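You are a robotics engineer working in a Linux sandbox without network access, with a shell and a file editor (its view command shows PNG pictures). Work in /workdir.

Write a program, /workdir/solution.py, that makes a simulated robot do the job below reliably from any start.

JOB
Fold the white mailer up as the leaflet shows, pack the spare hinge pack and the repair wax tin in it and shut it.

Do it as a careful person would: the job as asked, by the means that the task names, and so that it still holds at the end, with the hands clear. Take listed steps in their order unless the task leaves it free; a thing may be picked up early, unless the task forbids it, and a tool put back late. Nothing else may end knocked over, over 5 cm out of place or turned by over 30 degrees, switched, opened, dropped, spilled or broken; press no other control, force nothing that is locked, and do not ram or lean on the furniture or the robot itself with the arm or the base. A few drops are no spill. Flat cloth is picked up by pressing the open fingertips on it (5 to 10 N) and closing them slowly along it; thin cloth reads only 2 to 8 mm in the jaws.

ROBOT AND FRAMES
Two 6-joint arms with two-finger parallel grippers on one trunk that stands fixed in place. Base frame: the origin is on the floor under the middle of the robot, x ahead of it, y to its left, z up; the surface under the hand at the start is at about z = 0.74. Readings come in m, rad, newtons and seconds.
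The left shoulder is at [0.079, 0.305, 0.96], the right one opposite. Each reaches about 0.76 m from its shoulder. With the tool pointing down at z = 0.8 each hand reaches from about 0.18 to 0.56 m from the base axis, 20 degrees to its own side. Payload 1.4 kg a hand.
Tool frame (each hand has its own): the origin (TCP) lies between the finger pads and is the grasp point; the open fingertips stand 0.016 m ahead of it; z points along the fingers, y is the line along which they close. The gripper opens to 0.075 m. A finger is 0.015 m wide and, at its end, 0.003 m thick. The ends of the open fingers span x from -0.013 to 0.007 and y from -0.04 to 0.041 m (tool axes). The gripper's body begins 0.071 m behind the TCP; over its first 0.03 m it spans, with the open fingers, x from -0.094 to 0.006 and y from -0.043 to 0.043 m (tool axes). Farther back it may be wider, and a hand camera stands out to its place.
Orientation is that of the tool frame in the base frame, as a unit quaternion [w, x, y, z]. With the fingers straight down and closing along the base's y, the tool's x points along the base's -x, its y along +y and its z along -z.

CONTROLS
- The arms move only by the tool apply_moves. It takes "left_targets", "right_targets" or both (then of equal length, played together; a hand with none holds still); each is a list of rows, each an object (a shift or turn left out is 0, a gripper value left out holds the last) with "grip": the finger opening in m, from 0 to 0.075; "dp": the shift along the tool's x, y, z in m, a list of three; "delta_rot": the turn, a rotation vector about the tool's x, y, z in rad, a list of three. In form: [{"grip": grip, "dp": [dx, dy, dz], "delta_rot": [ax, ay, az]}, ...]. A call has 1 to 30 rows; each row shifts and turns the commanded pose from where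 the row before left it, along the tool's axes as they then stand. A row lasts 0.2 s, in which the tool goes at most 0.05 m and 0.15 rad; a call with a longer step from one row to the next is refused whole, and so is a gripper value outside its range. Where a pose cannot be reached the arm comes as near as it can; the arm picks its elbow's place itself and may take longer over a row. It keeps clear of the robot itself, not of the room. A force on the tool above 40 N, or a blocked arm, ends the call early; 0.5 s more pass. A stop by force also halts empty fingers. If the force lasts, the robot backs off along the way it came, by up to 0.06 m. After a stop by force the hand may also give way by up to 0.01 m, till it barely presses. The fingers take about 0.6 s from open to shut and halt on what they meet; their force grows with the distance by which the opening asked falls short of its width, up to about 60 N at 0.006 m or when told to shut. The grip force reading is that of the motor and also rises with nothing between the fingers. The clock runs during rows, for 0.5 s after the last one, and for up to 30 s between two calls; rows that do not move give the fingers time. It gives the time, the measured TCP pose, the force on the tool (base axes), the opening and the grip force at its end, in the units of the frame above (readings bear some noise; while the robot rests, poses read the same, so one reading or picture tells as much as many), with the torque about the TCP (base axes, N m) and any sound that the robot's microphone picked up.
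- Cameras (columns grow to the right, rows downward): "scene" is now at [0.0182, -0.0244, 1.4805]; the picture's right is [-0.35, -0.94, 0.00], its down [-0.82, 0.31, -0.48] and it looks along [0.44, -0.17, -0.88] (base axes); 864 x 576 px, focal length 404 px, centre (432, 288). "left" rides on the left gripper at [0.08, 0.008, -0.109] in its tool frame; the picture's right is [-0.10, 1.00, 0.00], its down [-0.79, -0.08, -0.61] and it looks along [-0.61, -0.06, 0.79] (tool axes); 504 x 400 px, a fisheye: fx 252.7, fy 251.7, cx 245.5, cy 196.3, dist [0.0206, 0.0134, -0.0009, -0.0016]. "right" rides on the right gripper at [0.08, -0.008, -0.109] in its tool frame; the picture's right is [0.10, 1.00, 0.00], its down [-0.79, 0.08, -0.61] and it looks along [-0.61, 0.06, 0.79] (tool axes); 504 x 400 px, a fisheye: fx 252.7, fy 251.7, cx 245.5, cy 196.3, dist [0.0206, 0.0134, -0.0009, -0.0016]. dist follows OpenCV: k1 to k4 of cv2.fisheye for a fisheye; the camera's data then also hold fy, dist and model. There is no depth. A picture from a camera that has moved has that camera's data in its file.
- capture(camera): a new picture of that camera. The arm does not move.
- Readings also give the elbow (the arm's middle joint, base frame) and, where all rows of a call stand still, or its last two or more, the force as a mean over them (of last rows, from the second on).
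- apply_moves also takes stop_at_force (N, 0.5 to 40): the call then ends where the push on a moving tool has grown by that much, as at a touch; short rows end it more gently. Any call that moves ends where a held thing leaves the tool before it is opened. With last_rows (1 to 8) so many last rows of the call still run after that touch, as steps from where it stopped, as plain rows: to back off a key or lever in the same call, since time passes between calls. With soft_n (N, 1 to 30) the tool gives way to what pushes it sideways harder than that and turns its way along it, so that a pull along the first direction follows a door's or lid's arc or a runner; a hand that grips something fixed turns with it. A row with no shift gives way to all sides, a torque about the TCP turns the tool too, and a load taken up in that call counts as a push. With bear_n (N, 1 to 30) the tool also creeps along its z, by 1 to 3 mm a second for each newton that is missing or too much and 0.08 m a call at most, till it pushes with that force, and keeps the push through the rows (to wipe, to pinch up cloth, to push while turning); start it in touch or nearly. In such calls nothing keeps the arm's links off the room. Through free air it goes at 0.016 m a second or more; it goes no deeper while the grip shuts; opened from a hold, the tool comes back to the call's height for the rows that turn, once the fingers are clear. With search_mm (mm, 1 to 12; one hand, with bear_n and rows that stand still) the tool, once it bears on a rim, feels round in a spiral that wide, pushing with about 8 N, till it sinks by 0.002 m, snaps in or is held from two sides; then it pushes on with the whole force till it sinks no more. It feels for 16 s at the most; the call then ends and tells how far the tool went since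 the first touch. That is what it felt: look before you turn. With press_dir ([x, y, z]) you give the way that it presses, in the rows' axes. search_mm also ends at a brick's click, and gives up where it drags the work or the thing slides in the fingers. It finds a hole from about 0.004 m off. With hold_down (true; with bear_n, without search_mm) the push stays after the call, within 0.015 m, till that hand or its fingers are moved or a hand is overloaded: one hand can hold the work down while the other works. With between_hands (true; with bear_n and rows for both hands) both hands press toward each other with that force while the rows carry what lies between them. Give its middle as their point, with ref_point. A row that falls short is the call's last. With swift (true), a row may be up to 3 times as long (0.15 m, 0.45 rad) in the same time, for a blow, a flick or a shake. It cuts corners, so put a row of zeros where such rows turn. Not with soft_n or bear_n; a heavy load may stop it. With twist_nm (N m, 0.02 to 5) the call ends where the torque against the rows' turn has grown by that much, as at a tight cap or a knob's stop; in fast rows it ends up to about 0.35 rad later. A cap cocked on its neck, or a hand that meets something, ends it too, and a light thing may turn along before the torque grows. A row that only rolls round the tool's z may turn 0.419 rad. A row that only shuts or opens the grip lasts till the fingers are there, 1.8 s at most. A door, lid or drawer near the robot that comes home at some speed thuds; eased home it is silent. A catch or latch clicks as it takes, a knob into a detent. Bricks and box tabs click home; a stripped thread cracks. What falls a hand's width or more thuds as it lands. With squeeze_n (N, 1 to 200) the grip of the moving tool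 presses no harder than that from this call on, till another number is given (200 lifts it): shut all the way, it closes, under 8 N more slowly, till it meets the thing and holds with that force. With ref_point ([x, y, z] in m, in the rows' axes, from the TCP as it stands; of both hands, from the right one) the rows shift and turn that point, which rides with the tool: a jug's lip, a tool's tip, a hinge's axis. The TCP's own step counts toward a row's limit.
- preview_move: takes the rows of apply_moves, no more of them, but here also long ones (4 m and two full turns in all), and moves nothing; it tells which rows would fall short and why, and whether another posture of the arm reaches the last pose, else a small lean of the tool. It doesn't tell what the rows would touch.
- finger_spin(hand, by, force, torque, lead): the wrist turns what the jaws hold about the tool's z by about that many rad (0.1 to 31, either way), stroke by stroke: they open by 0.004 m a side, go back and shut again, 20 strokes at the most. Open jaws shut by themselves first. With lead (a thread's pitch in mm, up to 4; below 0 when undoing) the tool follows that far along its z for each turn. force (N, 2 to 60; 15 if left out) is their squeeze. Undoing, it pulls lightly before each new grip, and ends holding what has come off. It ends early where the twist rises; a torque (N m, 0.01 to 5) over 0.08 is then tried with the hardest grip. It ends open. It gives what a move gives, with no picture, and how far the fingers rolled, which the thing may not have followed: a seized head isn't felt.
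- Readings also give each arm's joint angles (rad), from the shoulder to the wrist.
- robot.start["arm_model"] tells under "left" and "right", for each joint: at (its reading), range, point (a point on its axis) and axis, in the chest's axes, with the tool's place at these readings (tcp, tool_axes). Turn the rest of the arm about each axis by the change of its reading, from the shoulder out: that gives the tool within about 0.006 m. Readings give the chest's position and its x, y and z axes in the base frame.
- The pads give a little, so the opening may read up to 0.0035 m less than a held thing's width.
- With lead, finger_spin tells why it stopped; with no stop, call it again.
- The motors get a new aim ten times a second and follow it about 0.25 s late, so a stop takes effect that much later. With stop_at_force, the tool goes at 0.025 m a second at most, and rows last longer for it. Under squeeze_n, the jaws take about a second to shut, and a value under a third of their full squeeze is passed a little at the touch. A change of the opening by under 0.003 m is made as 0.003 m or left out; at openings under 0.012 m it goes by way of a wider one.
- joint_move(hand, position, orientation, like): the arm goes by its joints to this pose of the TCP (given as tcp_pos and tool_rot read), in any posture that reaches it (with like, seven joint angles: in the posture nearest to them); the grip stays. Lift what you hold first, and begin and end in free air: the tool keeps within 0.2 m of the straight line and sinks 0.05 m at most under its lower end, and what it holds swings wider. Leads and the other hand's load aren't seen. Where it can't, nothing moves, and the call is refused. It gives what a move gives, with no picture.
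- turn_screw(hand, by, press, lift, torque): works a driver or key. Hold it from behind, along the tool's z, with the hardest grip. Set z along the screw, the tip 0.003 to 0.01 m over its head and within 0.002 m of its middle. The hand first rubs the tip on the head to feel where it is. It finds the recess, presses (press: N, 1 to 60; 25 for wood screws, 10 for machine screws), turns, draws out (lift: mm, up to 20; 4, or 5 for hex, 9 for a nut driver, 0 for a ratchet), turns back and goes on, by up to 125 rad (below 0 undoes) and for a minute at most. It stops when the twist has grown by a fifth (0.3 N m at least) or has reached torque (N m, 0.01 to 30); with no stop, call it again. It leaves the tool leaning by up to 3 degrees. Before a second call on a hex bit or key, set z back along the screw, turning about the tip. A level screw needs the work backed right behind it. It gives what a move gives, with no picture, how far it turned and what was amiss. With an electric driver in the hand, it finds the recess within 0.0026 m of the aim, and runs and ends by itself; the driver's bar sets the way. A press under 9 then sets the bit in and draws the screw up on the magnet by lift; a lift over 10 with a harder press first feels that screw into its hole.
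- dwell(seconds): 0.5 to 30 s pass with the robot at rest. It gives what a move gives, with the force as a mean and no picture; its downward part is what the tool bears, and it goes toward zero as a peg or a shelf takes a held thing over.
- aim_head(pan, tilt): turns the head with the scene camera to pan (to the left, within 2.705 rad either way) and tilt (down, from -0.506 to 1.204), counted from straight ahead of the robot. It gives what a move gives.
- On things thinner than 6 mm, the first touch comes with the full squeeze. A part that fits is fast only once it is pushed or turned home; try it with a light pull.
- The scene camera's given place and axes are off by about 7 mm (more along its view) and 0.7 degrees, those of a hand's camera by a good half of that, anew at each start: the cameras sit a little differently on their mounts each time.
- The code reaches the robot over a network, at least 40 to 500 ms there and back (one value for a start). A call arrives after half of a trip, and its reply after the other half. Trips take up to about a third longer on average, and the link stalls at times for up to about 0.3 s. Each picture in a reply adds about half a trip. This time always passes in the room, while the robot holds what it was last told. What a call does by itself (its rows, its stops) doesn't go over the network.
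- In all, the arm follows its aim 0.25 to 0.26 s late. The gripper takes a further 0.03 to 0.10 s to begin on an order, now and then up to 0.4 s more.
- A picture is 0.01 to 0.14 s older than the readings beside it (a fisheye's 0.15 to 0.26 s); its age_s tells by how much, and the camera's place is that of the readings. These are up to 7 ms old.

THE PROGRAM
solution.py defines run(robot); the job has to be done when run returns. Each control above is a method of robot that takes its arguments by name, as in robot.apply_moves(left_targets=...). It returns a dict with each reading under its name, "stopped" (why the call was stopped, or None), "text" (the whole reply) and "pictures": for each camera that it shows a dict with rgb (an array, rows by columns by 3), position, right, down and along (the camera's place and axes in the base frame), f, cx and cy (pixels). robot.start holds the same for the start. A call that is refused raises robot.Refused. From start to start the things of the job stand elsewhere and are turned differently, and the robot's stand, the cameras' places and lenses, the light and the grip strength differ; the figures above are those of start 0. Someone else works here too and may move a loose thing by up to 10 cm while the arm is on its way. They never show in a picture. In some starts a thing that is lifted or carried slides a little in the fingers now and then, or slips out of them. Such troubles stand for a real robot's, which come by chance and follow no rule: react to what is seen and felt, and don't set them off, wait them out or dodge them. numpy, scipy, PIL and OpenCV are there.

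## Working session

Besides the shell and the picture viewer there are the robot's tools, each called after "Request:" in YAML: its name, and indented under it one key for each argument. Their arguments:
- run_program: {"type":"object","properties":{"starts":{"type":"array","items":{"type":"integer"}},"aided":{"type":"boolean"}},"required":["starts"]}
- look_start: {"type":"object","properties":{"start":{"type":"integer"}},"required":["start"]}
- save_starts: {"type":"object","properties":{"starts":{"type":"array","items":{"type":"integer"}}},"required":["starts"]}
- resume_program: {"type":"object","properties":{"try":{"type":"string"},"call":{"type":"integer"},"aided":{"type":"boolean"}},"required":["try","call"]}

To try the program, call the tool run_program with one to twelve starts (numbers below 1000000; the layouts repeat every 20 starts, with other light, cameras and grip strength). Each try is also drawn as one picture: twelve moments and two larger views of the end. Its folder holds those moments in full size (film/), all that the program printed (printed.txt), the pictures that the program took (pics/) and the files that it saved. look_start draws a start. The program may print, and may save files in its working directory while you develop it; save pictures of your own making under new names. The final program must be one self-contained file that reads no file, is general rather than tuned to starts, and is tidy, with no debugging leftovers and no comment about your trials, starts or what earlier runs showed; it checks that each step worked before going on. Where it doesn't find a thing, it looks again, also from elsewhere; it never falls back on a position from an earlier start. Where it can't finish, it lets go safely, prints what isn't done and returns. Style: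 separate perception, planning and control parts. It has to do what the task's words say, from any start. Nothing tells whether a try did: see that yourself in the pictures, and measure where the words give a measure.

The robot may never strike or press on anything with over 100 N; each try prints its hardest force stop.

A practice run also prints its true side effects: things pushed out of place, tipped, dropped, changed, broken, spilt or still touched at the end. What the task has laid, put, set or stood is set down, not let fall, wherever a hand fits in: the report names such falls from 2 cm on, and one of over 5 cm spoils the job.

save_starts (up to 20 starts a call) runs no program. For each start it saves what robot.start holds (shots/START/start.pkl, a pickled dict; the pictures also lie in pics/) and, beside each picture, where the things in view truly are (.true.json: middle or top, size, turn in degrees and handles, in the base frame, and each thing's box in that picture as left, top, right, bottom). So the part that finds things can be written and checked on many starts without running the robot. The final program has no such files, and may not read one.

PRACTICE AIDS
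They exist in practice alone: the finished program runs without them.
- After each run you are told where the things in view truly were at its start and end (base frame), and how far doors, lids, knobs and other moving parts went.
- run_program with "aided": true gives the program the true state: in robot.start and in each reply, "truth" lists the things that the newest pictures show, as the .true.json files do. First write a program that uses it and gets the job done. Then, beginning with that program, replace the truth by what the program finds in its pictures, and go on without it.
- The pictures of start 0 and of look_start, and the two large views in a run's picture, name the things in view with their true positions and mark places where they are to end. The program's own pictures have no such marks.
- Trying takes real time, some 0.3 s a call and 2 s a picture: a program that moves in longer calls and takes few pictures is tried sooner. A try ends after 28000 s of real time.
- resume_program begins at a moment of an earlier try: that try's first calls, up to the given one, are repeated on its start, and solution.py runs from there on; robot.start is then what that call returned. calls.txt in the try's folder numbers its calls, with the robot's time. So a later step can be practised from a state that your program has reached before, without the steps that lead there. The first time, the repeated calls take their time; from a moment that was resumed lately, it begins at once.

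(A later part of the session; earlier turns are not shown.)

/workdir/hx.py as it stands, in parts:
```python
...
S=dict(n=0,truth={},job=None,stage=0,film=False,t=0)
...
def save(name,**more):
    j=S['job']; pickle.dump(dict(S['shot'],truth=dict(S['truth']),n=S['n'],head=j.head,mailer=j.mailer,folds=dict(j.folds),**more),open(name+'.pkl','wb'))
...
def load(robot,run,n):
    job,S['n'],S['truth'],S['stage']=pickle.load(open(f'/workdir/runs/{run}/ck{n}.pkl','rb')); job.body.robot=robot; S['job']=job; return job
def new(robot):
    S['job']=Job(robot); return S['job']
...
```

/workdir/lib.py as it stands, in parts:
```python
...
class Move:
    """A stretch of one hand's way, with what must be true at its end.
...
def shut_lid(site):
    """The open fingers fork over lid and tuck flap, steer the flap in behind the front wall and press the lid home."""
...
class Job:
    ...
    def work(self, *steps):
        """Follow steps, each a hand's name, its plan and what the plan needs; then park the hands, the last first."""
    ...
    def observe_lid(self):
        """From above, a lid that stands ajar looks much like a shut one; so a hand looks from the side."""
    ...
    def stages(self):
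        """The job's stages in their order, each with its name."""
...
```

View /workdir/tmp/m1.png

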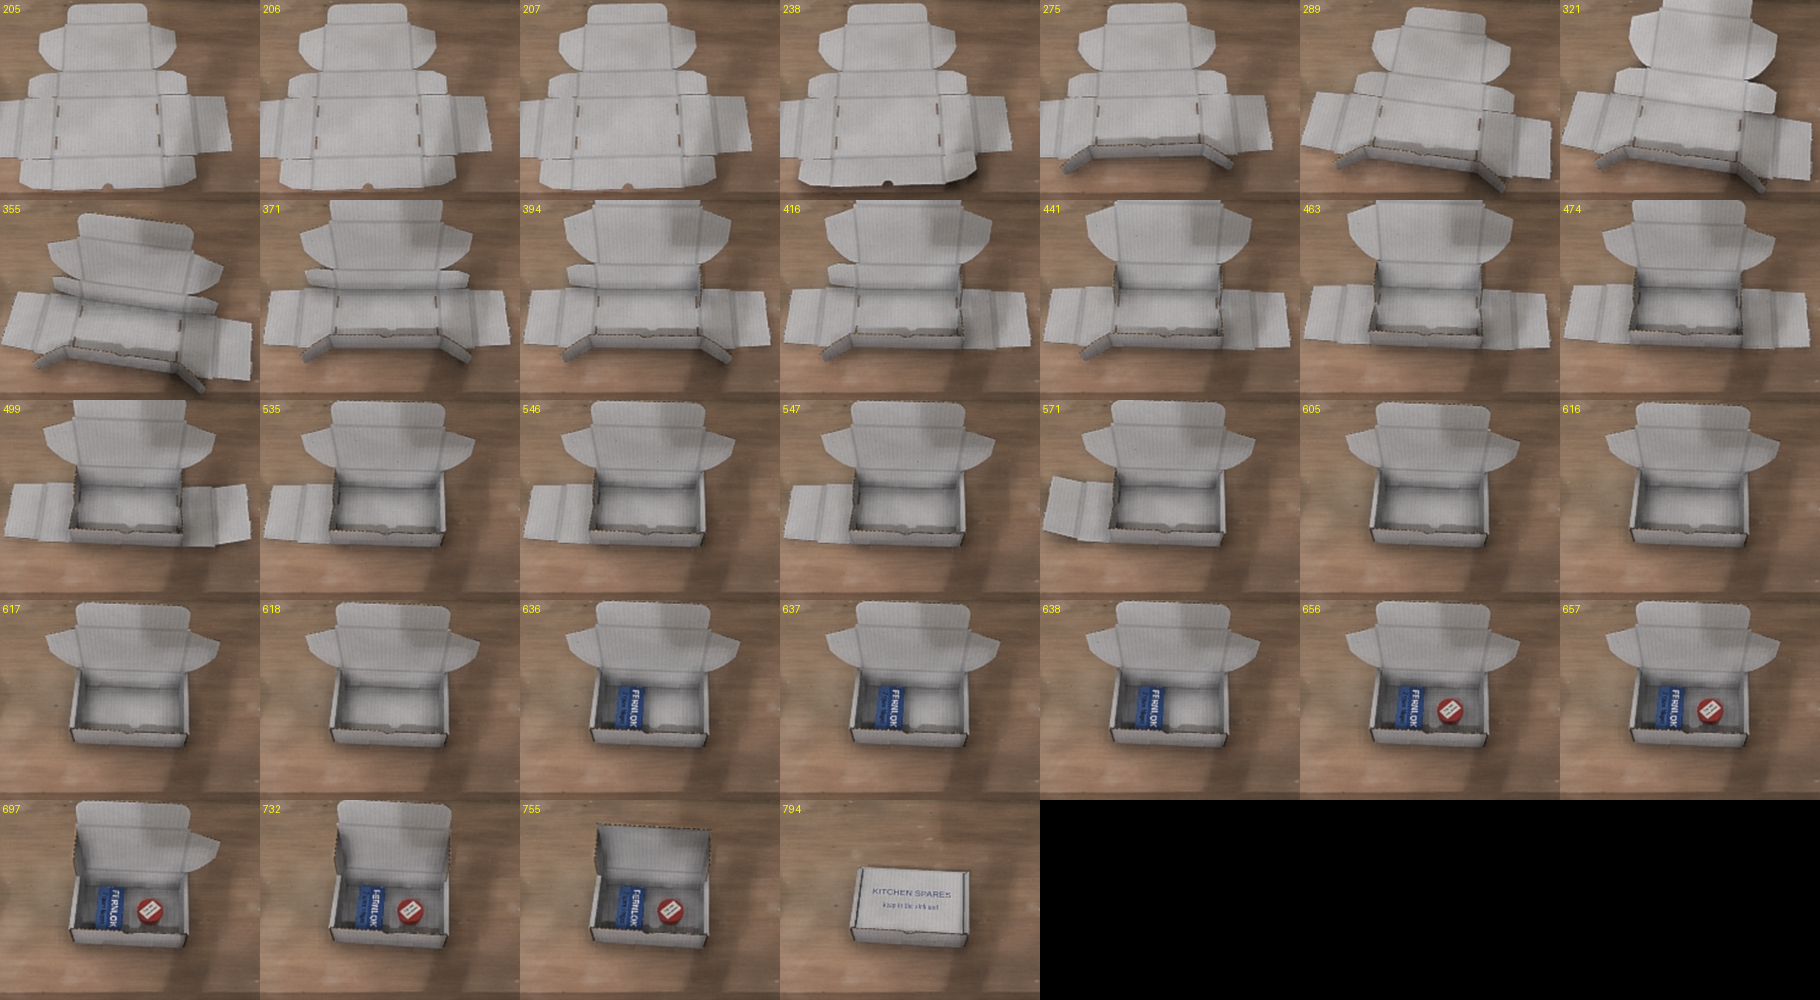

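View /workdir/tmp/m.png

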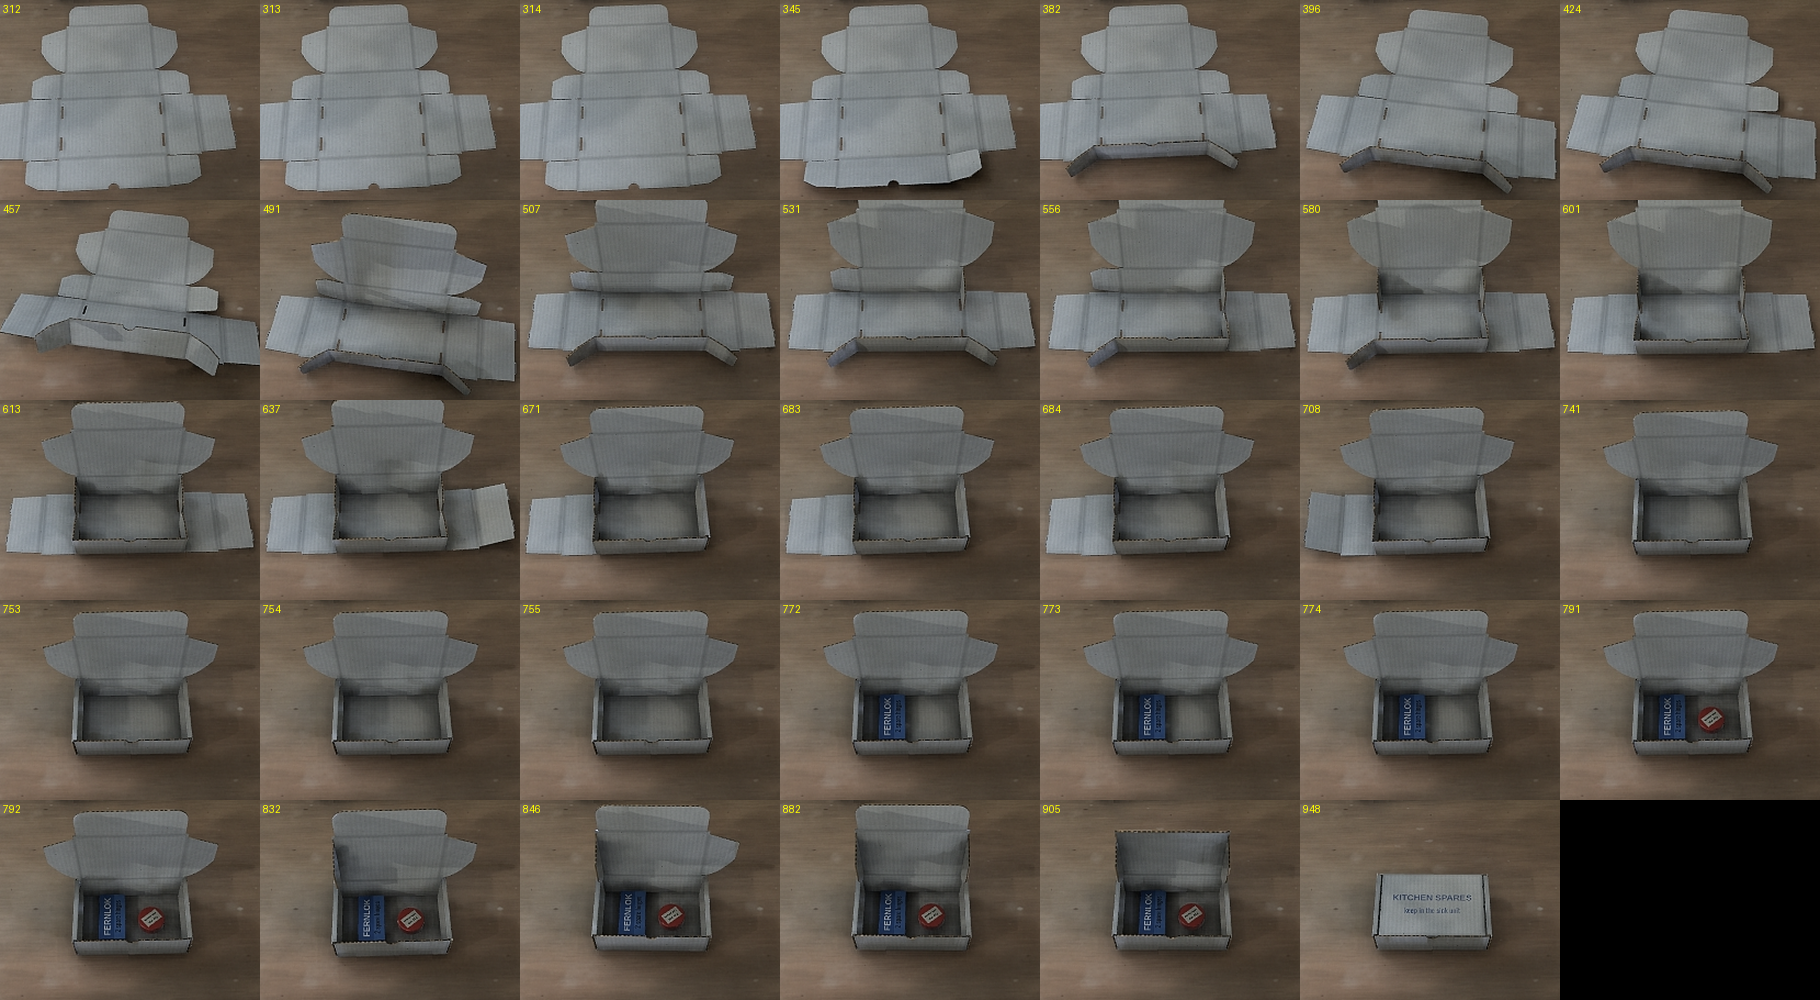

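```bash
cd /workdir; sed -n 60,100p src/f_planning.py; sed -n 186,235p src/e_control.py; python - <<'E'
import glob,os
from PIL import Image, ImageDraw
W,H=360,200;n=5
fs=[]
for s,last in ((101,205),(108,312)):
    f=sorted(glob.glob(f'runs/088_start{s}/pics/*_scene.png'),key=lambda f:int(os.path.basename(f).split('_')[0]))
    fs+=[x for x in f if 0<int(os.path.basename(x).split('_')[0])<=last]
m=Image.new('RGB',(W*n,H*((len(fs)+n-1)//n)))
for k,f in enumerate(fs):
    im=Image.open(f).crop((162,100,702,400)).resize((W,H),Image.LANCZOS); ImageDraw.Draw(im).text((3,3),f[14:17]+' '+os.path.basename(f)[:-10],fill='yellow'); m.paste(im,((k%n)*W,(k//n)*H))
m.save('tmp/m.png')
E
cp lib.py final_candidate.py
cat > solution.py <<'E'
import sys; sys.path.insert(0,'/workdir')
from hx import *
def partly(site,n):
    m=shut_lid(site); return [m[0], Move(m[1].aims[:n])]
@guard
def run(robot):
    job=load(robot,'087_start38',754)
    job.work(("left", hold_side_wall), ("right", partly, 5))
    job.observe_lid()
    S['film']=True
    stages(job,14,14)
E
```

```text
    return unit([np.tan(np.radians(x)), np.tan(np.radians(y)), -1])


def degrees_between(first, last, step):
    return np.linspace(first, last, 1 + max(1, int(np.ceil(abs(last - first) / step))))


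def arrive(aim, offset):
    """From free air, by way of a point at this offset, to just short of an aim."""
    loose = replace(aim, push=np.zeros(3), effort=0)
    return [Move([loose.moved(offset, free=True)], pace=0.04, wait=0),
            Move([loose.moved(unit(offset) * 0.008)], pace=0.012, settle=True)]


def behind(aim, distance):
    return -aim.rotation[:, 2] * distance


def press(aim, force, offset):
    """Bear down at an aim: lightly first, for a finger that finds nothing there would fly on."""
    steps = ((3, 0.004, 0.011), (min(force, 8), 0.01, 0.014), (force, 0.01, 0.02))
    return arrive(aim, offset) + [
        Move([aim.moved(0, push=-push * UP)], pace, slack=slack) for push, pace, slack in steps]


def posture(arm, q, grip=0.0):
    tool = arm.true_tool(np.array(q))
    return Aim(carry(tool, TIP), tool[:3, :3], grip=grip, free=True)


def from_above(arm, point):
    """An aim for the shut fingers at a point, leaning outward as the reach demands, or None beyond the reach."""
    out = (point - arm.shoulder) * [1, 1, 0]
    least, out = np.clip(200 * (np.linalg.norm(out) - 0.45), 0, 52), unit(out)
    for camera in (-out, np.cross(out, UP) * arm.sign):
        for tilt in (least, least + 4, least + 8):
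            aim = Aim(point, axes(out * sin(tilt) - UP * cos(tilt), camera), grip=0.0)
            reached = all(arm.readings_for(aim.moved(UP * z).tool, 0.08) is not None for z in (0, 0.045))
            if reached and carry(aim.tool, CAMERA)[2] > BENCH + 0.05:
                return aim
    return None
    def play(self, name, moves):
        hand = self.hands[name]
        for move in moves:
            if move.aims[0].effort:
                for aim in move.aims:
                    self.labour(name, aim)
            else:
                self.move({name: move.aims}, move.pace, move.wait, carrying=move.carrying, squeeze_n=move.squeeze)
            if move.settle:
                self.settle(name)
            if not move.jaws[0] <= hand.width <= move.jaws[1]:
                raise Trouble(f"the {name} hand's jaws stand at {hand.width * 1000:.1f} mm")
            if np.linalg.norm(hand.miss()) > move.slack:
                raise Trouble(f"the {name} hand is held back by {np.linalg.norm(hand.miss()) * 1000:.0f} mm")

    def labour(self, name, aim):
        """Take a hand to its aim against a load that isn't known."""
        hand = self.hands[name]
        for _ in range(3):
            before = hand.q
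            self.move({name: aim}, pace=0.008, wait=1)
            hand.take_up_load(before, aim.effort)
            if np.linalg.norm(hand.miss()) < 0.004:
                break

    def settle(self, name):
        """Bring a hand that hangs in free air exactly to its aim."""
        hand = self.hands[name]
        for _ in range(3):
            if np.linalg.norm(hand.miss()) > 0.002:
                self.send({name: [hand.correction()] * 2})

    def anchor(self, name):
        """Rows are relative, so give a hand in free air its commanded pose outright."""
        hand = self.hands[name]
        self.call("joint_move", hand=name, position=hand.command[:3, 3].tolist(),
                  orientation=to_quaternion(hand.command[:3, :3]).tolist(), like=hand.joint_angles)

    def rows(self, steps):
        """Cut the way through the commanded poses into rows that the robot takes."""
        rows, now = [], {name: self.hands[name].command for name in steps}
        for together in zip(*steps.values()):
            ways = {name: difference(now[name], tool) for name, (tool, _) in zip(steps, together)}
            lengths = [np.linalg.norm(way.reshape(2, 3), axis=1) / LONGEST_ROW for way in ways.values()]
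            parts = 1 + int(np.max(lengths))
            rows += [{name: (now[name] @ nudge(ways[name] * (k + 1) / parts), grip)
                      for name, (_, grip) in zip(steps, together)} for k in range(parts)]
            now = {name: rows[-1][name][0] for name in steps}
        return rows
```

View /workdir/tmp/m.png

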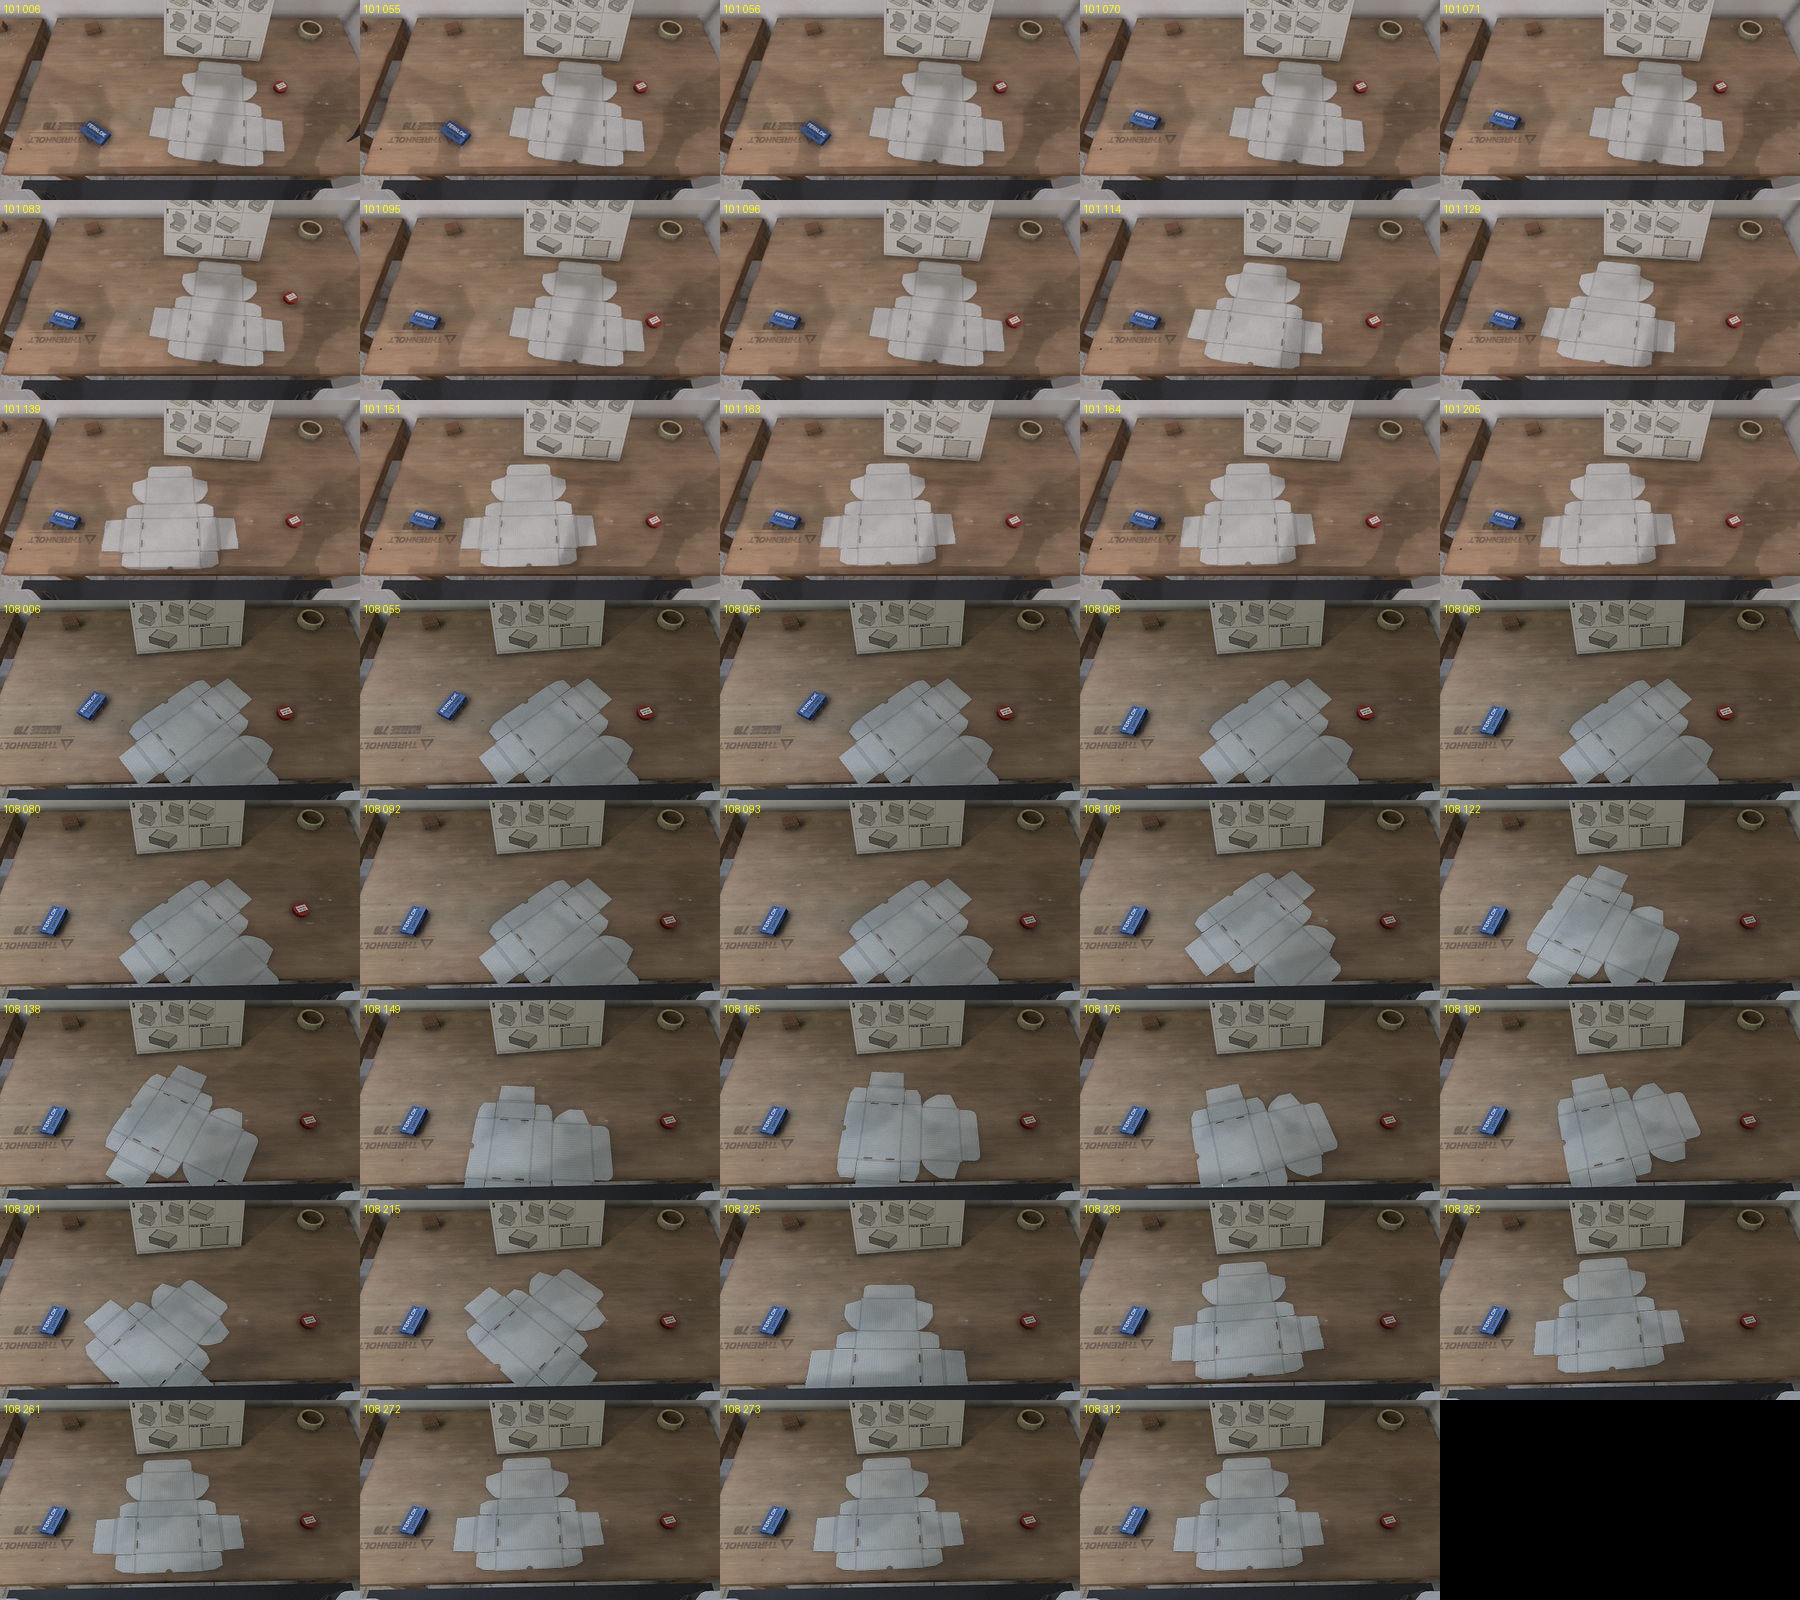

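Request:
resume_program:
  try: "087_start38"
  call: 754
  aided: true

```text
start 38: the program ran to its end; ended at 1807 s after 101 calls; force stops 0; side effects: none; picture: runs/089_start38/film.png
truly, at the start (base frame, m): white mailer middle [0.373, -0.054, 0.741], turned -112.0 degrees; spare hinge pack middle [0.419, 0.353, 0.75], turned -174.0 degrees; white mailer inside top [0.377, -0.056, 0.743], turned -112.0 degrees; repair wax tin middle [0.286, -0.386, 0.749], turned 161.0 degrees; white mailer left front ear middle [0.334, 0.108, 0.741], turned to -0.0 degrees (shut 90.0, open 0.0); white mailer right back ear middle [0.412, -0.216, 0.741], turned to 0.0 degrees (shut 90.0, open 0.0); white mailer right wall top middle [0.306, -0.218, 0.741], turned to 0.0 degrees (shut 90.0, open 0.0); white mailer right outer wall middle [0.32, -0.185, 0.741], turned to 0.0 degrees (shut 90.0, open 0.0); white mailer right inner wall middle [0.293, -0.251, 0.741], turned to 0.0 degrees (shut 90.0, open 0.0); white mailer left outer wall middle [0.426, 0.076, 0.741], turned to 0.0 degrees (shut 90.0, open 0.0); white mailer left wall top middle [0.44, 0.109, 0.741], turned to 0.0 degrees (shut 90.0, open 0.0); white mailer right lid wing middle [0.51, -0.242, 0.741], turned to 0.0 degrees (shut 90.0, open 0.0); white mailer left inner wall middle [0.453, 0.142, 0.741], turned to 0.0 degrees (shut 90.0, open 0.0); white mailer front wall middle [0.282, -0.017, 0.741], turned to 0.0 degrees (shut 90.0, open 0.0); white mailer right front ear middle [0.231, -0.142, 0.741], turned to -0.0 degrees (shut 90.0, open 0.0); white mailer back wall middle [0.465, -0.092, 0.741], turned to -0.0 degrees (shut 90.0, open 0.0)
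truly, at the end (base frame, m): white mailer middle [0.39, 0.009, 0.741], turned -87.0 degrees; spare hinge pack middle [0.391, 0.047, 0.753], turned -176.0 degrees; white mailer inside top [0.394, 0.01, 0.743], turned -87.0 degrees; repair wax tin middle [0.393, -0.035, 0.752], turned -174.0 degrees; white mailer left wall top middle [0.384, 0.114, 0.806], turned to 93.7 degrees (shut 90.0, open 0.0); white mailer left front ear middle [0.347, 0.112, 0.773], turned to 89.6 degrees (shut 90.0, open 0.0); white mailer left outer wall middle [0.384, 0.118, 0.774], turned to 89.6 degrees (shut 90.0, open 0.0)
truly, parts that move: white mailer left front ear turns from 90 (shut) to 0 (open) degrees: -0 at the start, -69 to 170.1 on the way, 89.6 at the end; white mailer right back ear turns from 90 (shut) to 0 (open) degrees: 0 at the start, -25.6 to 171.3 on the way, 89.6 at the end; white mailer right wall top turns from 90 (shut) to 0 (open) degrees: 0 at the start, 0 to 99.3 on the way, 89.5 at the end; white mailer right outer wall turns from 90 (shut) to 0 (open) degrees: 0 at the start, -4 to 90.4 on the way, 89.6 at the end; white mailer right inner wall turns from 90 (shut) to 0 (open) degrees: 0 at the start, 0 to 109.8 on the way, 89.9 at the end; white mailer left outer wall turns from 90 (shut) to 0 (open) degrees: 0 at the start, 0 to 90.4 on the way, 89.6 at the end; white mailer left wall top turns from 90 (shut) to 0 (open) degrees: 0 at the start, -0.4 to 98.5 on the way, 93.7 at the end; white mailer right lid wing turns from 90 (shut) to 0 (open) degrees: 0 at the start, 0 to 168.4 on the way, 90.8 at the end
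```

```bash
cd /workdir; grep -v "^ *$" runs/089_start38/printed.txt | cut -c1-200; cut -c1-170 runs/089_start38/trace.txt | tail -70
```

```text
754 r partly 5
   see 390,6,-87(-0,-4,0) m0 L90? T98?
   side L28 T41 {'lid': 26, 'tuck': 41}
788 r shut_lid
   see 390,4,-86(-0,-5,1) m0 L62? T108?
   side L90 T78 {'lid': 91, 'tuck': 88}
END 855 t1807  @390,9,741,-87
754 r partly 5
      756 m0 l[136,-26,115] m[4,-5,-2] P[0,0,0] F[0,0,1] w8.7 g0 
      757 m1 l[105,-13,76] m[2,0,1] P[0,0,0] F[1,0,1] w8.7 g0 
      758 m2 l[105,-14,68] m[6,-2,0] P[0,0,-3] F[4,-1,8] w9.0 g0 
      759 m3 l[106,-15,67] m[7,-3,-1] P[0,0,-8] F[4,-2,14] w9.0 g1 
      760 m4 l[107,-16,65] m[8,-3,-3] P[0,0,-16] F[7,-2,23] w9.3 g4 
      762 m0 r[-10,56,246] m[0,-2,7] P[0,0,0] F[-1,1,3] w72.2 g0 
        765 r[-8,23,223] m[2,-4,-2] P[0,0,0] F[-3,7,2] w71.9 g0 
        767 r[-10,-13,208] m[0,3,1] P[-1,-2,-1] F[4,-4,0] w71.9 g0 
        768 r[-11,-49,179] m[-1,-1,2] P[-1,-1,-2] F[-2,5,3] w43.5 g0 
        771 r[-10,-67,148] m[0,-3,-1] P[0,2,-3] F[-3,1,3] w53.9 g1 
        772 r[-9,-69,133] m[1,0,3] P[-1,3,-4] F[-3,1,4] w57.1 g2 
   see 390,6,-87(-0,-4,0) m0 L90? T98?
      783 m0 r[190,20,160] m[0,0,0] P[0,0,0] F[-1,-4,0] w72.8 g0 
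   side L28 T41 {'lid': 26, 'tuck': 41}
788 r shut_lid
      790 m0 l[135,-25,115] m[3,-4,-2] P[0,0,0] F[-1,0,2] w8.7 g0 lt94 li86 @390,10,741,-87
      793 m1 l[104,-13,74] m[1,1,-1] P[0,0,0] F[1,0,2] w8.7 g0 lt94 li86 @390,10,741,-87
      795 m2 l[103,-15,68] m[4,-3,0] P[0,0,-3] F[5,0,10] w9.0 g0 lt94 li86 @390,10,741,-87
      797 m3 l[104,-15,66] m[5,-3,-2] P[0,0,-8] F[6,-2,16] w9.0 g1 lt94 li86 @390,10,741,-87
      799 m4 l[104,-16,64] m[5,-4,-4] P[0,0,-16] F[6,-3,24] w9.6 g4 lt94 li86 @390,10,741,-87
      802 m0 r[-9,-33,212] m[1,-2,1] P[0,0,0] F[-3,6,1] w72.8 g0 lt94 li86 @390,10,741,-87
        805 r[-9,-48,176] m[1,-1,-1] P[-1,1,-1] F[-3,6,2] w44.1 g0 L38 T47 lt94 li86 @390,10,741,-87
        807 r[-10,-64,153] m[0,-1,3] P[-1,1,-3] F[-2,4,4] w51.3 g1 L47 T54 lt94 li86 @390,10,741,-87
        809 r[-10,-72,129] m[1,-3,-1] P[-1,2,-2] F[-3,2,2] w57.4 g2 L55 T62 lt94 li86 @390,10,741,-87
        812 r[-10,-71,113] m[0,-3,-1] P[-1,4,-2] F[-3,-1,3] w57.7 g2 L59 T76 lt94 li86 @390,10,741,-87
        814 r[-9,-63,105] m[1,0,0] P[-1,5,-3] F[-2,-1,3] w55.1 g2 L61 T92 lt94 li86 @390,10,741,-87
        818 r[-11,-53,98] m[-1,2,2] P[-2,4,-4] F[1,-2,4] w49.3 g1 L62 T111 lt94 li86 @390,10,741,-87
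        820 r[-11,-56,88] m[-1,0,0] P[-2,4,-4] F[2,-4,4] w52.5 g1 L66 T109 lt94 li86 @390,10,741,-87
        822 r[-11,-58,78] m[-1,-1,-1] P[-1,4,-3] F[0,-3,4] w52.5 g1 L70 T109 lt94 li86 @390,10,741,-87
        824 r[-10,-57,69] m[0,2,-1] P[-1,3,-2] F[0,-2,3] w57.7 g2 L74 T109 lt94 li86 @390,10,741,-87
      826 m2 r[-8,-22,104] m[2,4,-2] P[0,0,-3] F[1,1,-2] w71.6 g1 L70 T102 lt94 li86 @390,10,741,-87
      828 m3 r[-8,-28,87] m[2,3,-3] P[0,0,-4] F[3,-2,2] w71.6 g1 L80 T97 lt94 li86 @390,10,741,-87
      830 m4 r[-7,-31,68] m[3,3,-1] P[0,0,-5] F[3,-2,3] w71.6 g1 L91 T88 lt94 li86 @390,10,741,-87
      832 m5 r[-6,-32,66] m[4,2,1] P[0,0,-12] F[1,0,17] w71.6 g1 L91 T88 lt94 li86 @390,10,741,-87
      834 m6 r[-8,-31,68] m[2,3,2] P[0,0,0] F[3,-4,8] w71.6 g0 L91 T88 lt94 li86 @390,10,741,-87
      back 836 r[22,-35,154] m[-4,3,3] P[0,0,0] F[0,-1,-2] w71.6 g0 L91 T88 lt94 li86 @390,10,741,-87
      back 841 l[152,-27,138] m[-2,2,0] P[0,0,0] F[0,-1,-2] w8.7 g0 L91 T88 lt94 li86 @390,9,741,-87
   see 390,4,-86(-0,-5,1) m0 L62? T108?
      848 m0 r[189,20,161] m[-1,0,1] P[0,0,0] F[-1,-6,0] w74.5 g0 L91 T88 lt94 @390,9,741,-87
      back 851 r[257,18,220] m[1,3,-1] P[0,0,0] F[-2,-6,0] w74.5 g0 T88 lt94 @390,9,741,-87
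   side L90 T78 {'lid': 91, 'tuck': 88}
END 855 t1807  @390,9,741,-87
```

View /workdir/runs/089_start38/film.png

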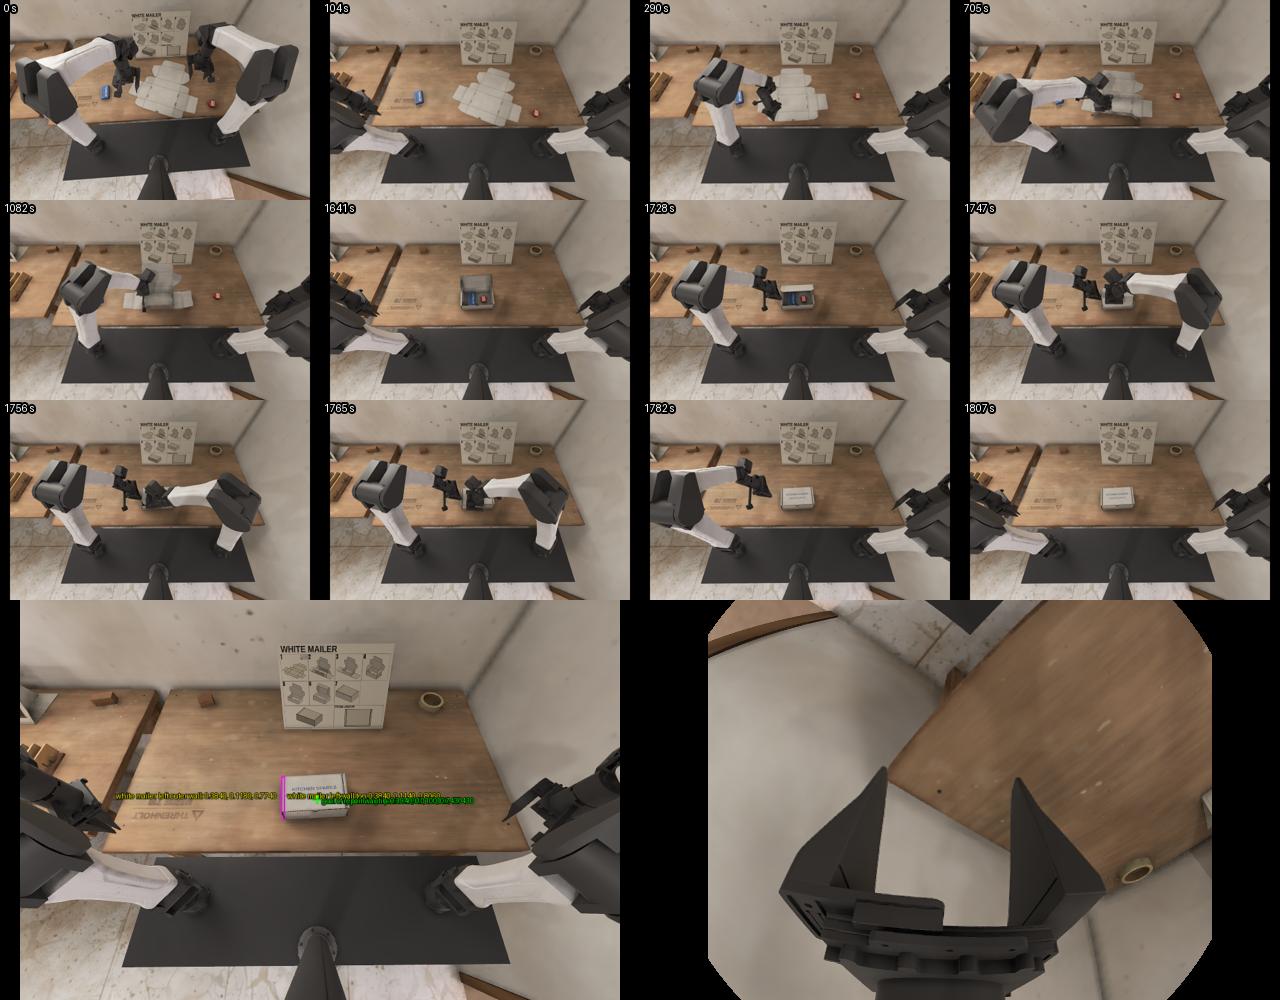

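```bash
cd /workdir; cat > solution.py <<'E'
import sys; sys.path.insert(0,'/workdir')
from hx import *
def partly(site,n):
    m=shut_lid(site); return [m[0], Move(m[1].aims[:n])]
@guard
def run(robot):
    job=load(robot,'087_start38',754)
    job.work(("left", hold_side_wall), ("right", partly, 9))
    job.observe_lid()
    S['film']=True
    stages(job,14,14)
E
```

```text
(no output)
```

Request:
resume_program:
  try: "087_start38"
  call: 754
  aided: true

```text
start 38: the program ran to its end; ended at 1812 s after 104 calls; force stops 0; side effects: none; picture: runs/090_start38/film.png
truly, at the start (base frame, m): white mailer middle [0.373, -0.054, 0.741], turned -112.0 degrees; spare hinge pack middle [0.419, 0.353, 0.75], turned -174.0 degrees; white mailer inside top [0.377, -0.056, 0.743], turned -112.0 degrees; repair wax tin middle [0.286, -0.386, 0.749], turned 161.0 degrees; white mailer left front ear middle [0.334, 0.108, 0.741], turned to -0.0 degrees (shut 90.0, open 0.0); white mailer right back ear middle [0.412, -0.216, 0.741], turned to 0.0 degrees (shut 90.0, open 0.0); white mailer right wall top middle [0.306, -0.218, 0.741], turned to 0.0 degrees (shut 90.0, open 0.0); white mailer right outer wall middle [0.32, -0.185, 0.741], turned to 0.0 degrees (shut 90.0, open 0.0); white mailer right inner wall middle [0.293, -0.251, 0.741], turned to 0.0 degrees (shut 90.0, open 0.0); white mailer left outer wall middle [0.426, 0.076, 0.741], turned to 0.0 degrees (shut 90.0, open 0.0); white mailer left wall top middle [0.44, 0.109, 0.741], turned to 0.0 degrees (shut 90.0, open 0.0); white mailer right lid wing middle [0.51, -0.242, 0.741], turned to 0.0 degrees (shut 90.0, open 0.0); white mailer left inner wall middle [0.453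, 0.142, 0.741], turned to 0.0 degrees (shut 90.0, open 0.0); white mailer front wall middle [0.282, -0.017, 0.741], turned to 0.0 degrees (shut 90.0, open 0.0); white mailer right front ear middle [0.231, -0.142, 0.741], turned to -0.0 degrees (shut 90.0, open 0.0); white mailer back wall middle [0.465, -0.092, 0.741], turned to -0.0 degrees (shut 90.0, open 0.0)
truly, at the end (base frame, m): white mailer left wall top middle [0.385, 0.115, 0.806], turned to 93.5 degrees (shut 90.0, open 0.0); white mailer left outer wall middle [0.384, 0.118, 0.774], turned to 89.6 degrees (shut 90.0, open 0.0)
truly, parts that move: white mailer left front ear turns from 90 (shut) to 0 (open) degrees: -0 at the start, -0 to 90.3 on the way, 89.6 at the end; white mailer right back ear turns from 90 (shut) to 0 (open) degrees: 0 at the start, 0 to 0 on the way, 0 at the end; white mailer right wall top turns from 90 (shut) to 0 (open) degrees: 0 at the start, 0 to 89.5 on the way, 89.5 at the end; white mailer right outer wall turns from 90 (shut) to 0 (open) degrees: 0 at the start, 0 to 89.6 on the way, 89.6 at the end; white mailer right inner wall turns from 90 (shut) to 0 (open) degrees: 0 at the start, 0 to 89.9 on the way, 89.9 at the end; white mailer left outer wall turns from 90 (shut) to 0 (open) degrees: 0 at the start, 0 to 90.4 on the way, 89.6 at the end; white mailer left wall top turns from 90 (shut) to 0 (open) degrees: 0 at the start, 0 to 94.3 on the way, 93.5 at the end; white mailer right lid wing turns from 90 (shut) to 0 (open) degrees: 0 at the start, 0 to 90.8 on the way, 90.8 at the end
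```

```bash
cd /workdir; cut -c1-170 runs/090_start38/trace.txt | tail -70; cat > solution.py <<'E'
import sys; sys.path.insert(0,'/workdir')
from hx import *
def partly(site,n):
    return shut_lid(site)[:n]
@guard
def run(robot):
    job=load(robot,'087_start38',754)
    job.work(("left", hold_side_wall), ("right", partly, 4))
    job.observe_lid()
    S['film']=True
    stages(job,14,14)
E
```

```text
754 r partly 9
      756 m0 l[137,-26,115] m[5,-5,-2] P[0,0,0] F[0,0,0] w8.7 g0 
      760 m1 l[103,-14,74] m[0,-1,-1] P[0,0,0] F[0,2,-1] w8.7 g0 
      761 m2 l[104,-15,68] m[5,-2,0] P[0,0,-3] F[4,0,8] w9.0 g0 
      762 m3 l[104,-15,67] m[5,-3,-1] P[0,0,-8] F[5,-1,12] w9.0 g1 
      763 m4 l[105,-16,65] m[6,-4,-3] P[0,0,-16] F[4,2,20] w9.3 g4 
      765 m0 r[-9,59,242] m[1,1,2] P[0,0,0] F[3,-3,-2] w72.2 g0 
        768 r[-9,23,223] m[1,-4,-2] P[0,0,-1] F[-4,8,3] w71.9 g0 
        770 r[-9,-13,205] m[1,2,-2] P[-1,-1,-1] F[2,1,1] w71.9 g0 
        771 r[-11,-47,179] m[-1,1,2] P[-1,-1,-2] F[-3,6,3] w43.5 g0 
        773 r[-11,-67,149] m[-1,-3,-1] P[0,1,-2] F[4,-7,1] w53.6 g1 
        774 r[-10,-71,131] m[0,-3,1] P[-1,3,-3] F[-3,2,3] w57.1 g2 
        775 r[-9,-71,116] m[1,-3,2] P[-1,4,-4] F[-2,0,2] w57.1 g2 
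        776 r[-9,-62,102] m[1,0,-2] P[-1,4,-4] F[-2,0,2] w54.2 g1 
        777 r[-9,-55,94] m[1,1,-2] P[-1,4,-3] F[-2,-1,1] w49.0 g1 
        778 r[-9,-54,87] m[1,2,-1] P[-1,3,-2] F[1,-3,4] w52.2 g2 
   see 390,5,-87(-0,-5,0) m0 L90? T98? lt90(94)
      789 m0 r[189,19,158] m[-1,-1,-2] P[0,0,0] F[-2,-5,0] w73.1 g0 
   side L36 T58 {'lid': 35, 'tuck': 60}
794 r shut_lid
      796 m0 l[137,-24,117] m[5,-4,0] P[0,0,0] F[0,1,2] w8.7 g0 lt94 li85 @390,10,741,-87
      799 m1 l[104,-13,75] m[0,0,0] P[0,0,0] F[1,1,2] w8.7 g0 lt94 li85 @390,10,741,-87
      801 m2 l[102,-13,72] m[3,-1,4] P[0,0,-3] F[5,-1,12] w8.7 g0 lt94 li85 @390,10,741,-87
      803 m3 l[103,-14,70] m[4,-2,3] P[0,0,-8] F[5,-2,16] w8.4 g0 lt94 li85 @390,10,741,-87
      805 m4 l[104,-15,68] m[5,-3,0] P[0,0,-16] F[5,-1,25] w8.1 g0 lt94 li85 @390,10,741,-87
      808 m0 r[-8,-57,182] m[2,-1,-2] P[0,0,0] F[1,0,1] w73.1 g0 lt94 li85 @390,10,741,-87
        810 r[-7,-64,149] m[3,-1,-1] P[-1,1,-2] F[-3,4,1] w53.4 g1 L45 T66 lt94 li85 @390,10,741,-87
        812 r[-7,-68,131] m[3,1,1] P[-1,1,-3] F[-2,3,2] w56.3 g1 L50 T76 lt94 li85 @390,10,741,-87
        814 r[-8,-68,114] m[2,-1,0] P[-2,2,-3] F[-2,2,1] w56.3 g1 L55 T85 lt94 li85 @390,10,741,-87
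        816 r[-8,-64,103] m[2,-2,-1] P[-2,3,-3] F[-2,1,1] w53.4 g1 L58 T96 lt94 li85 @390,10,741,-87
        819 r[-9,-56,94] m[1,-1,-2] P[-2,3,-2] F[6,-7,2] w47.8 g1 L62 T109 lt94 li85 @390,10,741,-87
        821 r[-10,-56,89] m[0,1,1] P[-2,4,-2] F[1,-4,4] w51.0 g1 L63 T112 lt94 li85 @390,10,741,-87
        823 r[-11,-55,81] m[-1,3,2] P[-2,3,-2] F[2,-3,4] w54.2 g1 L66 T112 lt94 li86 @391,10,741,-87
        827 r[-13,-55,74] m[-3,4,3] P[0,1,-1] F[2,-4,4] w58.3 g2 L67 T112 lt94 li86 @391,10,741,-87
      829 m2 r[-10,-18,109] m[0,8,2] P[0,0,-3] F[0,2,-1] w72.5 g1 L65 T103 lt94 li86 @391,10,741,-87
      831 m3 r[-10,-26,88] m[0,6,-2] P[0,0,-4] F[1,-3,3] w72.5 g1 L79 T99 lt94 li86 @391,10,741,-87
      833 m4 r[-9,-29,68] m[1,5,-1] P[0,0,-5] F[2,-2,4] w72.5 g0 L91 T89 lt94 li86 @391,10,741,-87
      835 m5 r[-7,-30,66] m[3,4,0] P[0,0,-12] F[0,0,18] w72.5 g0 L91 T89 lt94 li86 @391,10,741,-87
      837 m6 r[-9,-29,68] m[1,5,3] P[0,0,0] F[1,-2,7] w72.5 g0 L91 T89 lt94 li86 @391,10,741,-87
      back 839 r[20,-32,156] m[-5,4,4] P[0,0,0] F[-1,0,-2] w72.5 g0 L91 T89 lt94 li86 @391,10,741,-87
      back 844 l[151,-25,139] m[-4,3,0] P[0,0,0] F[-1,-1,-3] w8.7 g0 L91 T89 lt94 li86 @391,10,741,-87
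   see 391,4,-86(-0,-6,1) m0 L62? T108? lw88?
      851 m0 r[191,21,160] m[1,1,0] P[0,0,0] F[-3,-5,-1] w72.5 g0 L91 T89 lt94 li86 @391,10,741,-87
      back 854 r[259,17,220] m[1,1,0] P[0,0,0] F[-2,-4,-1] w72.5 g0 lt94 li86 @391,10,741,-87
   side L90 T78 {'lid': 91, 'tuck': 89}
END 858 t1812  @391,10,741,-87
```

Request:
resume_program:
  try: "087_start38"
  call: 754
  aided: true

```text
start 38: the program ran to its end; ended at 1773 s after 71 calls; force stops 0; side effects: none; picture: runs/091_start38/film.png
truly, at the start (base frame, m): white mailer middle [0.373, -0.054, 0.741], turned -112.0 degrees; spare hinge pack middle [0.419, 0.353, 0.75], turned -174.0 degrees; white mailer inside top [0.377, -0.056, 0.743], turned -112.0 degrees; repair wax tin middle [0.286, -0.386, 0.749], turned 161.0 degrees; white mailer left front ear middle [0.334, 0.108, 0.741], turned to -0.0 degrees (shut 90.0, open 0.0); white mailer right back ear middle [0.412, -0.216, 0.741], turned to 0.0 degrees (shut 90.0, open 0.0); white mailer right wall top middle [0.306, -0.218, 0.741], turned to 0.0 degrees (shut 90.0, open 0.0); white mailer right outer wall middle [0.32, -0.185, 0.741], turned to 0.0 degrees (shut 90.0, open 0.0); white mailer right inner wall middle [0.293, -0.251, 0.741], turned to 0.0 degrees (shut 90.0, open 0.0); white mailer left outer wall middle [0.426, 0.076, 0.741], turned to 0.0 degrees (shut 90.0, open 0.0); white mailer left wall top middle [0.44, 0.109, 0.741], turned to 0.0 degrees (shut 90.0, open 0.0); white mailer right lid wing middle [0.51, -0.242, 0.741], turned to 0.0 degrees (shut 90.0, open 0.0); white mailer left inner wall middle [0.453, 0.142, 0.741], turned to 0.0 degrees (shut 90.0, open 0.0); white mailer front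 wall middle [0.282, -0.017, 0.741], turned to 0.0 degrees (shut 90.0, open 0.0); white mailer right front ear middle [0.231, -0.142, 0.741], turned to -0.0 degrees (shut 90.0, open 0.0); white mailer back wall middle [0.465, -0.092, 0.741], turned to -0.0 degrees (shut 90.0, open 0.0)
truly, at the end (base frame, m): white mailer left wall top middle [0.384, 0.115, 0.806], turned to 93.5 degrees (shut 90.0, open 0.0); white mailer left outer wall middle [0.384, 0.118, 0.774], turned to 89.6 degrees (shut 90.0, open 0.0)
truly, parts that move: white mailer left front ear turns from 90 (shut) to 0 (open) degrees: -0 at the start, -0 to -0 on the way, -0 at the end; white mailer right back ear turns from 90 (shut) to 0 (open) degrees: 0 at the start, 0 to 0 on the way, 0 at the end; white mailer right wall top turns from 90 (shut) to 0 (open) degrees: 0 at the start, 0 to 89.5 on the way, 89.5 at the end; white mailer right outer wall turns from 90 (shut) to 0 (open) degrees: 0 at the start, 0 to 89.6 on the way, 89.6 at the end; white mailer right inner wall turns from 90 (shut) to 0 (open) degrees: 0 at the start, 0 to 89.9 on the way, 89.9 at the end; white mailer left outer wall turns from 90 (shut) to 0 (open) degrees: 0 at the start, 0 to 90.4 on the way, 89.6 at the end; white mailer left wall top turns from 90 (shut) to 0 (open) degrees: 0 at the start, 0 to 93.5 on the way, 93.5 at the end; white mailer right lid wing turns from 90 (shut) to 0 (open) degrees: 0 at the start, 0 to 90.8 on the way, 90.8 at the end
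```

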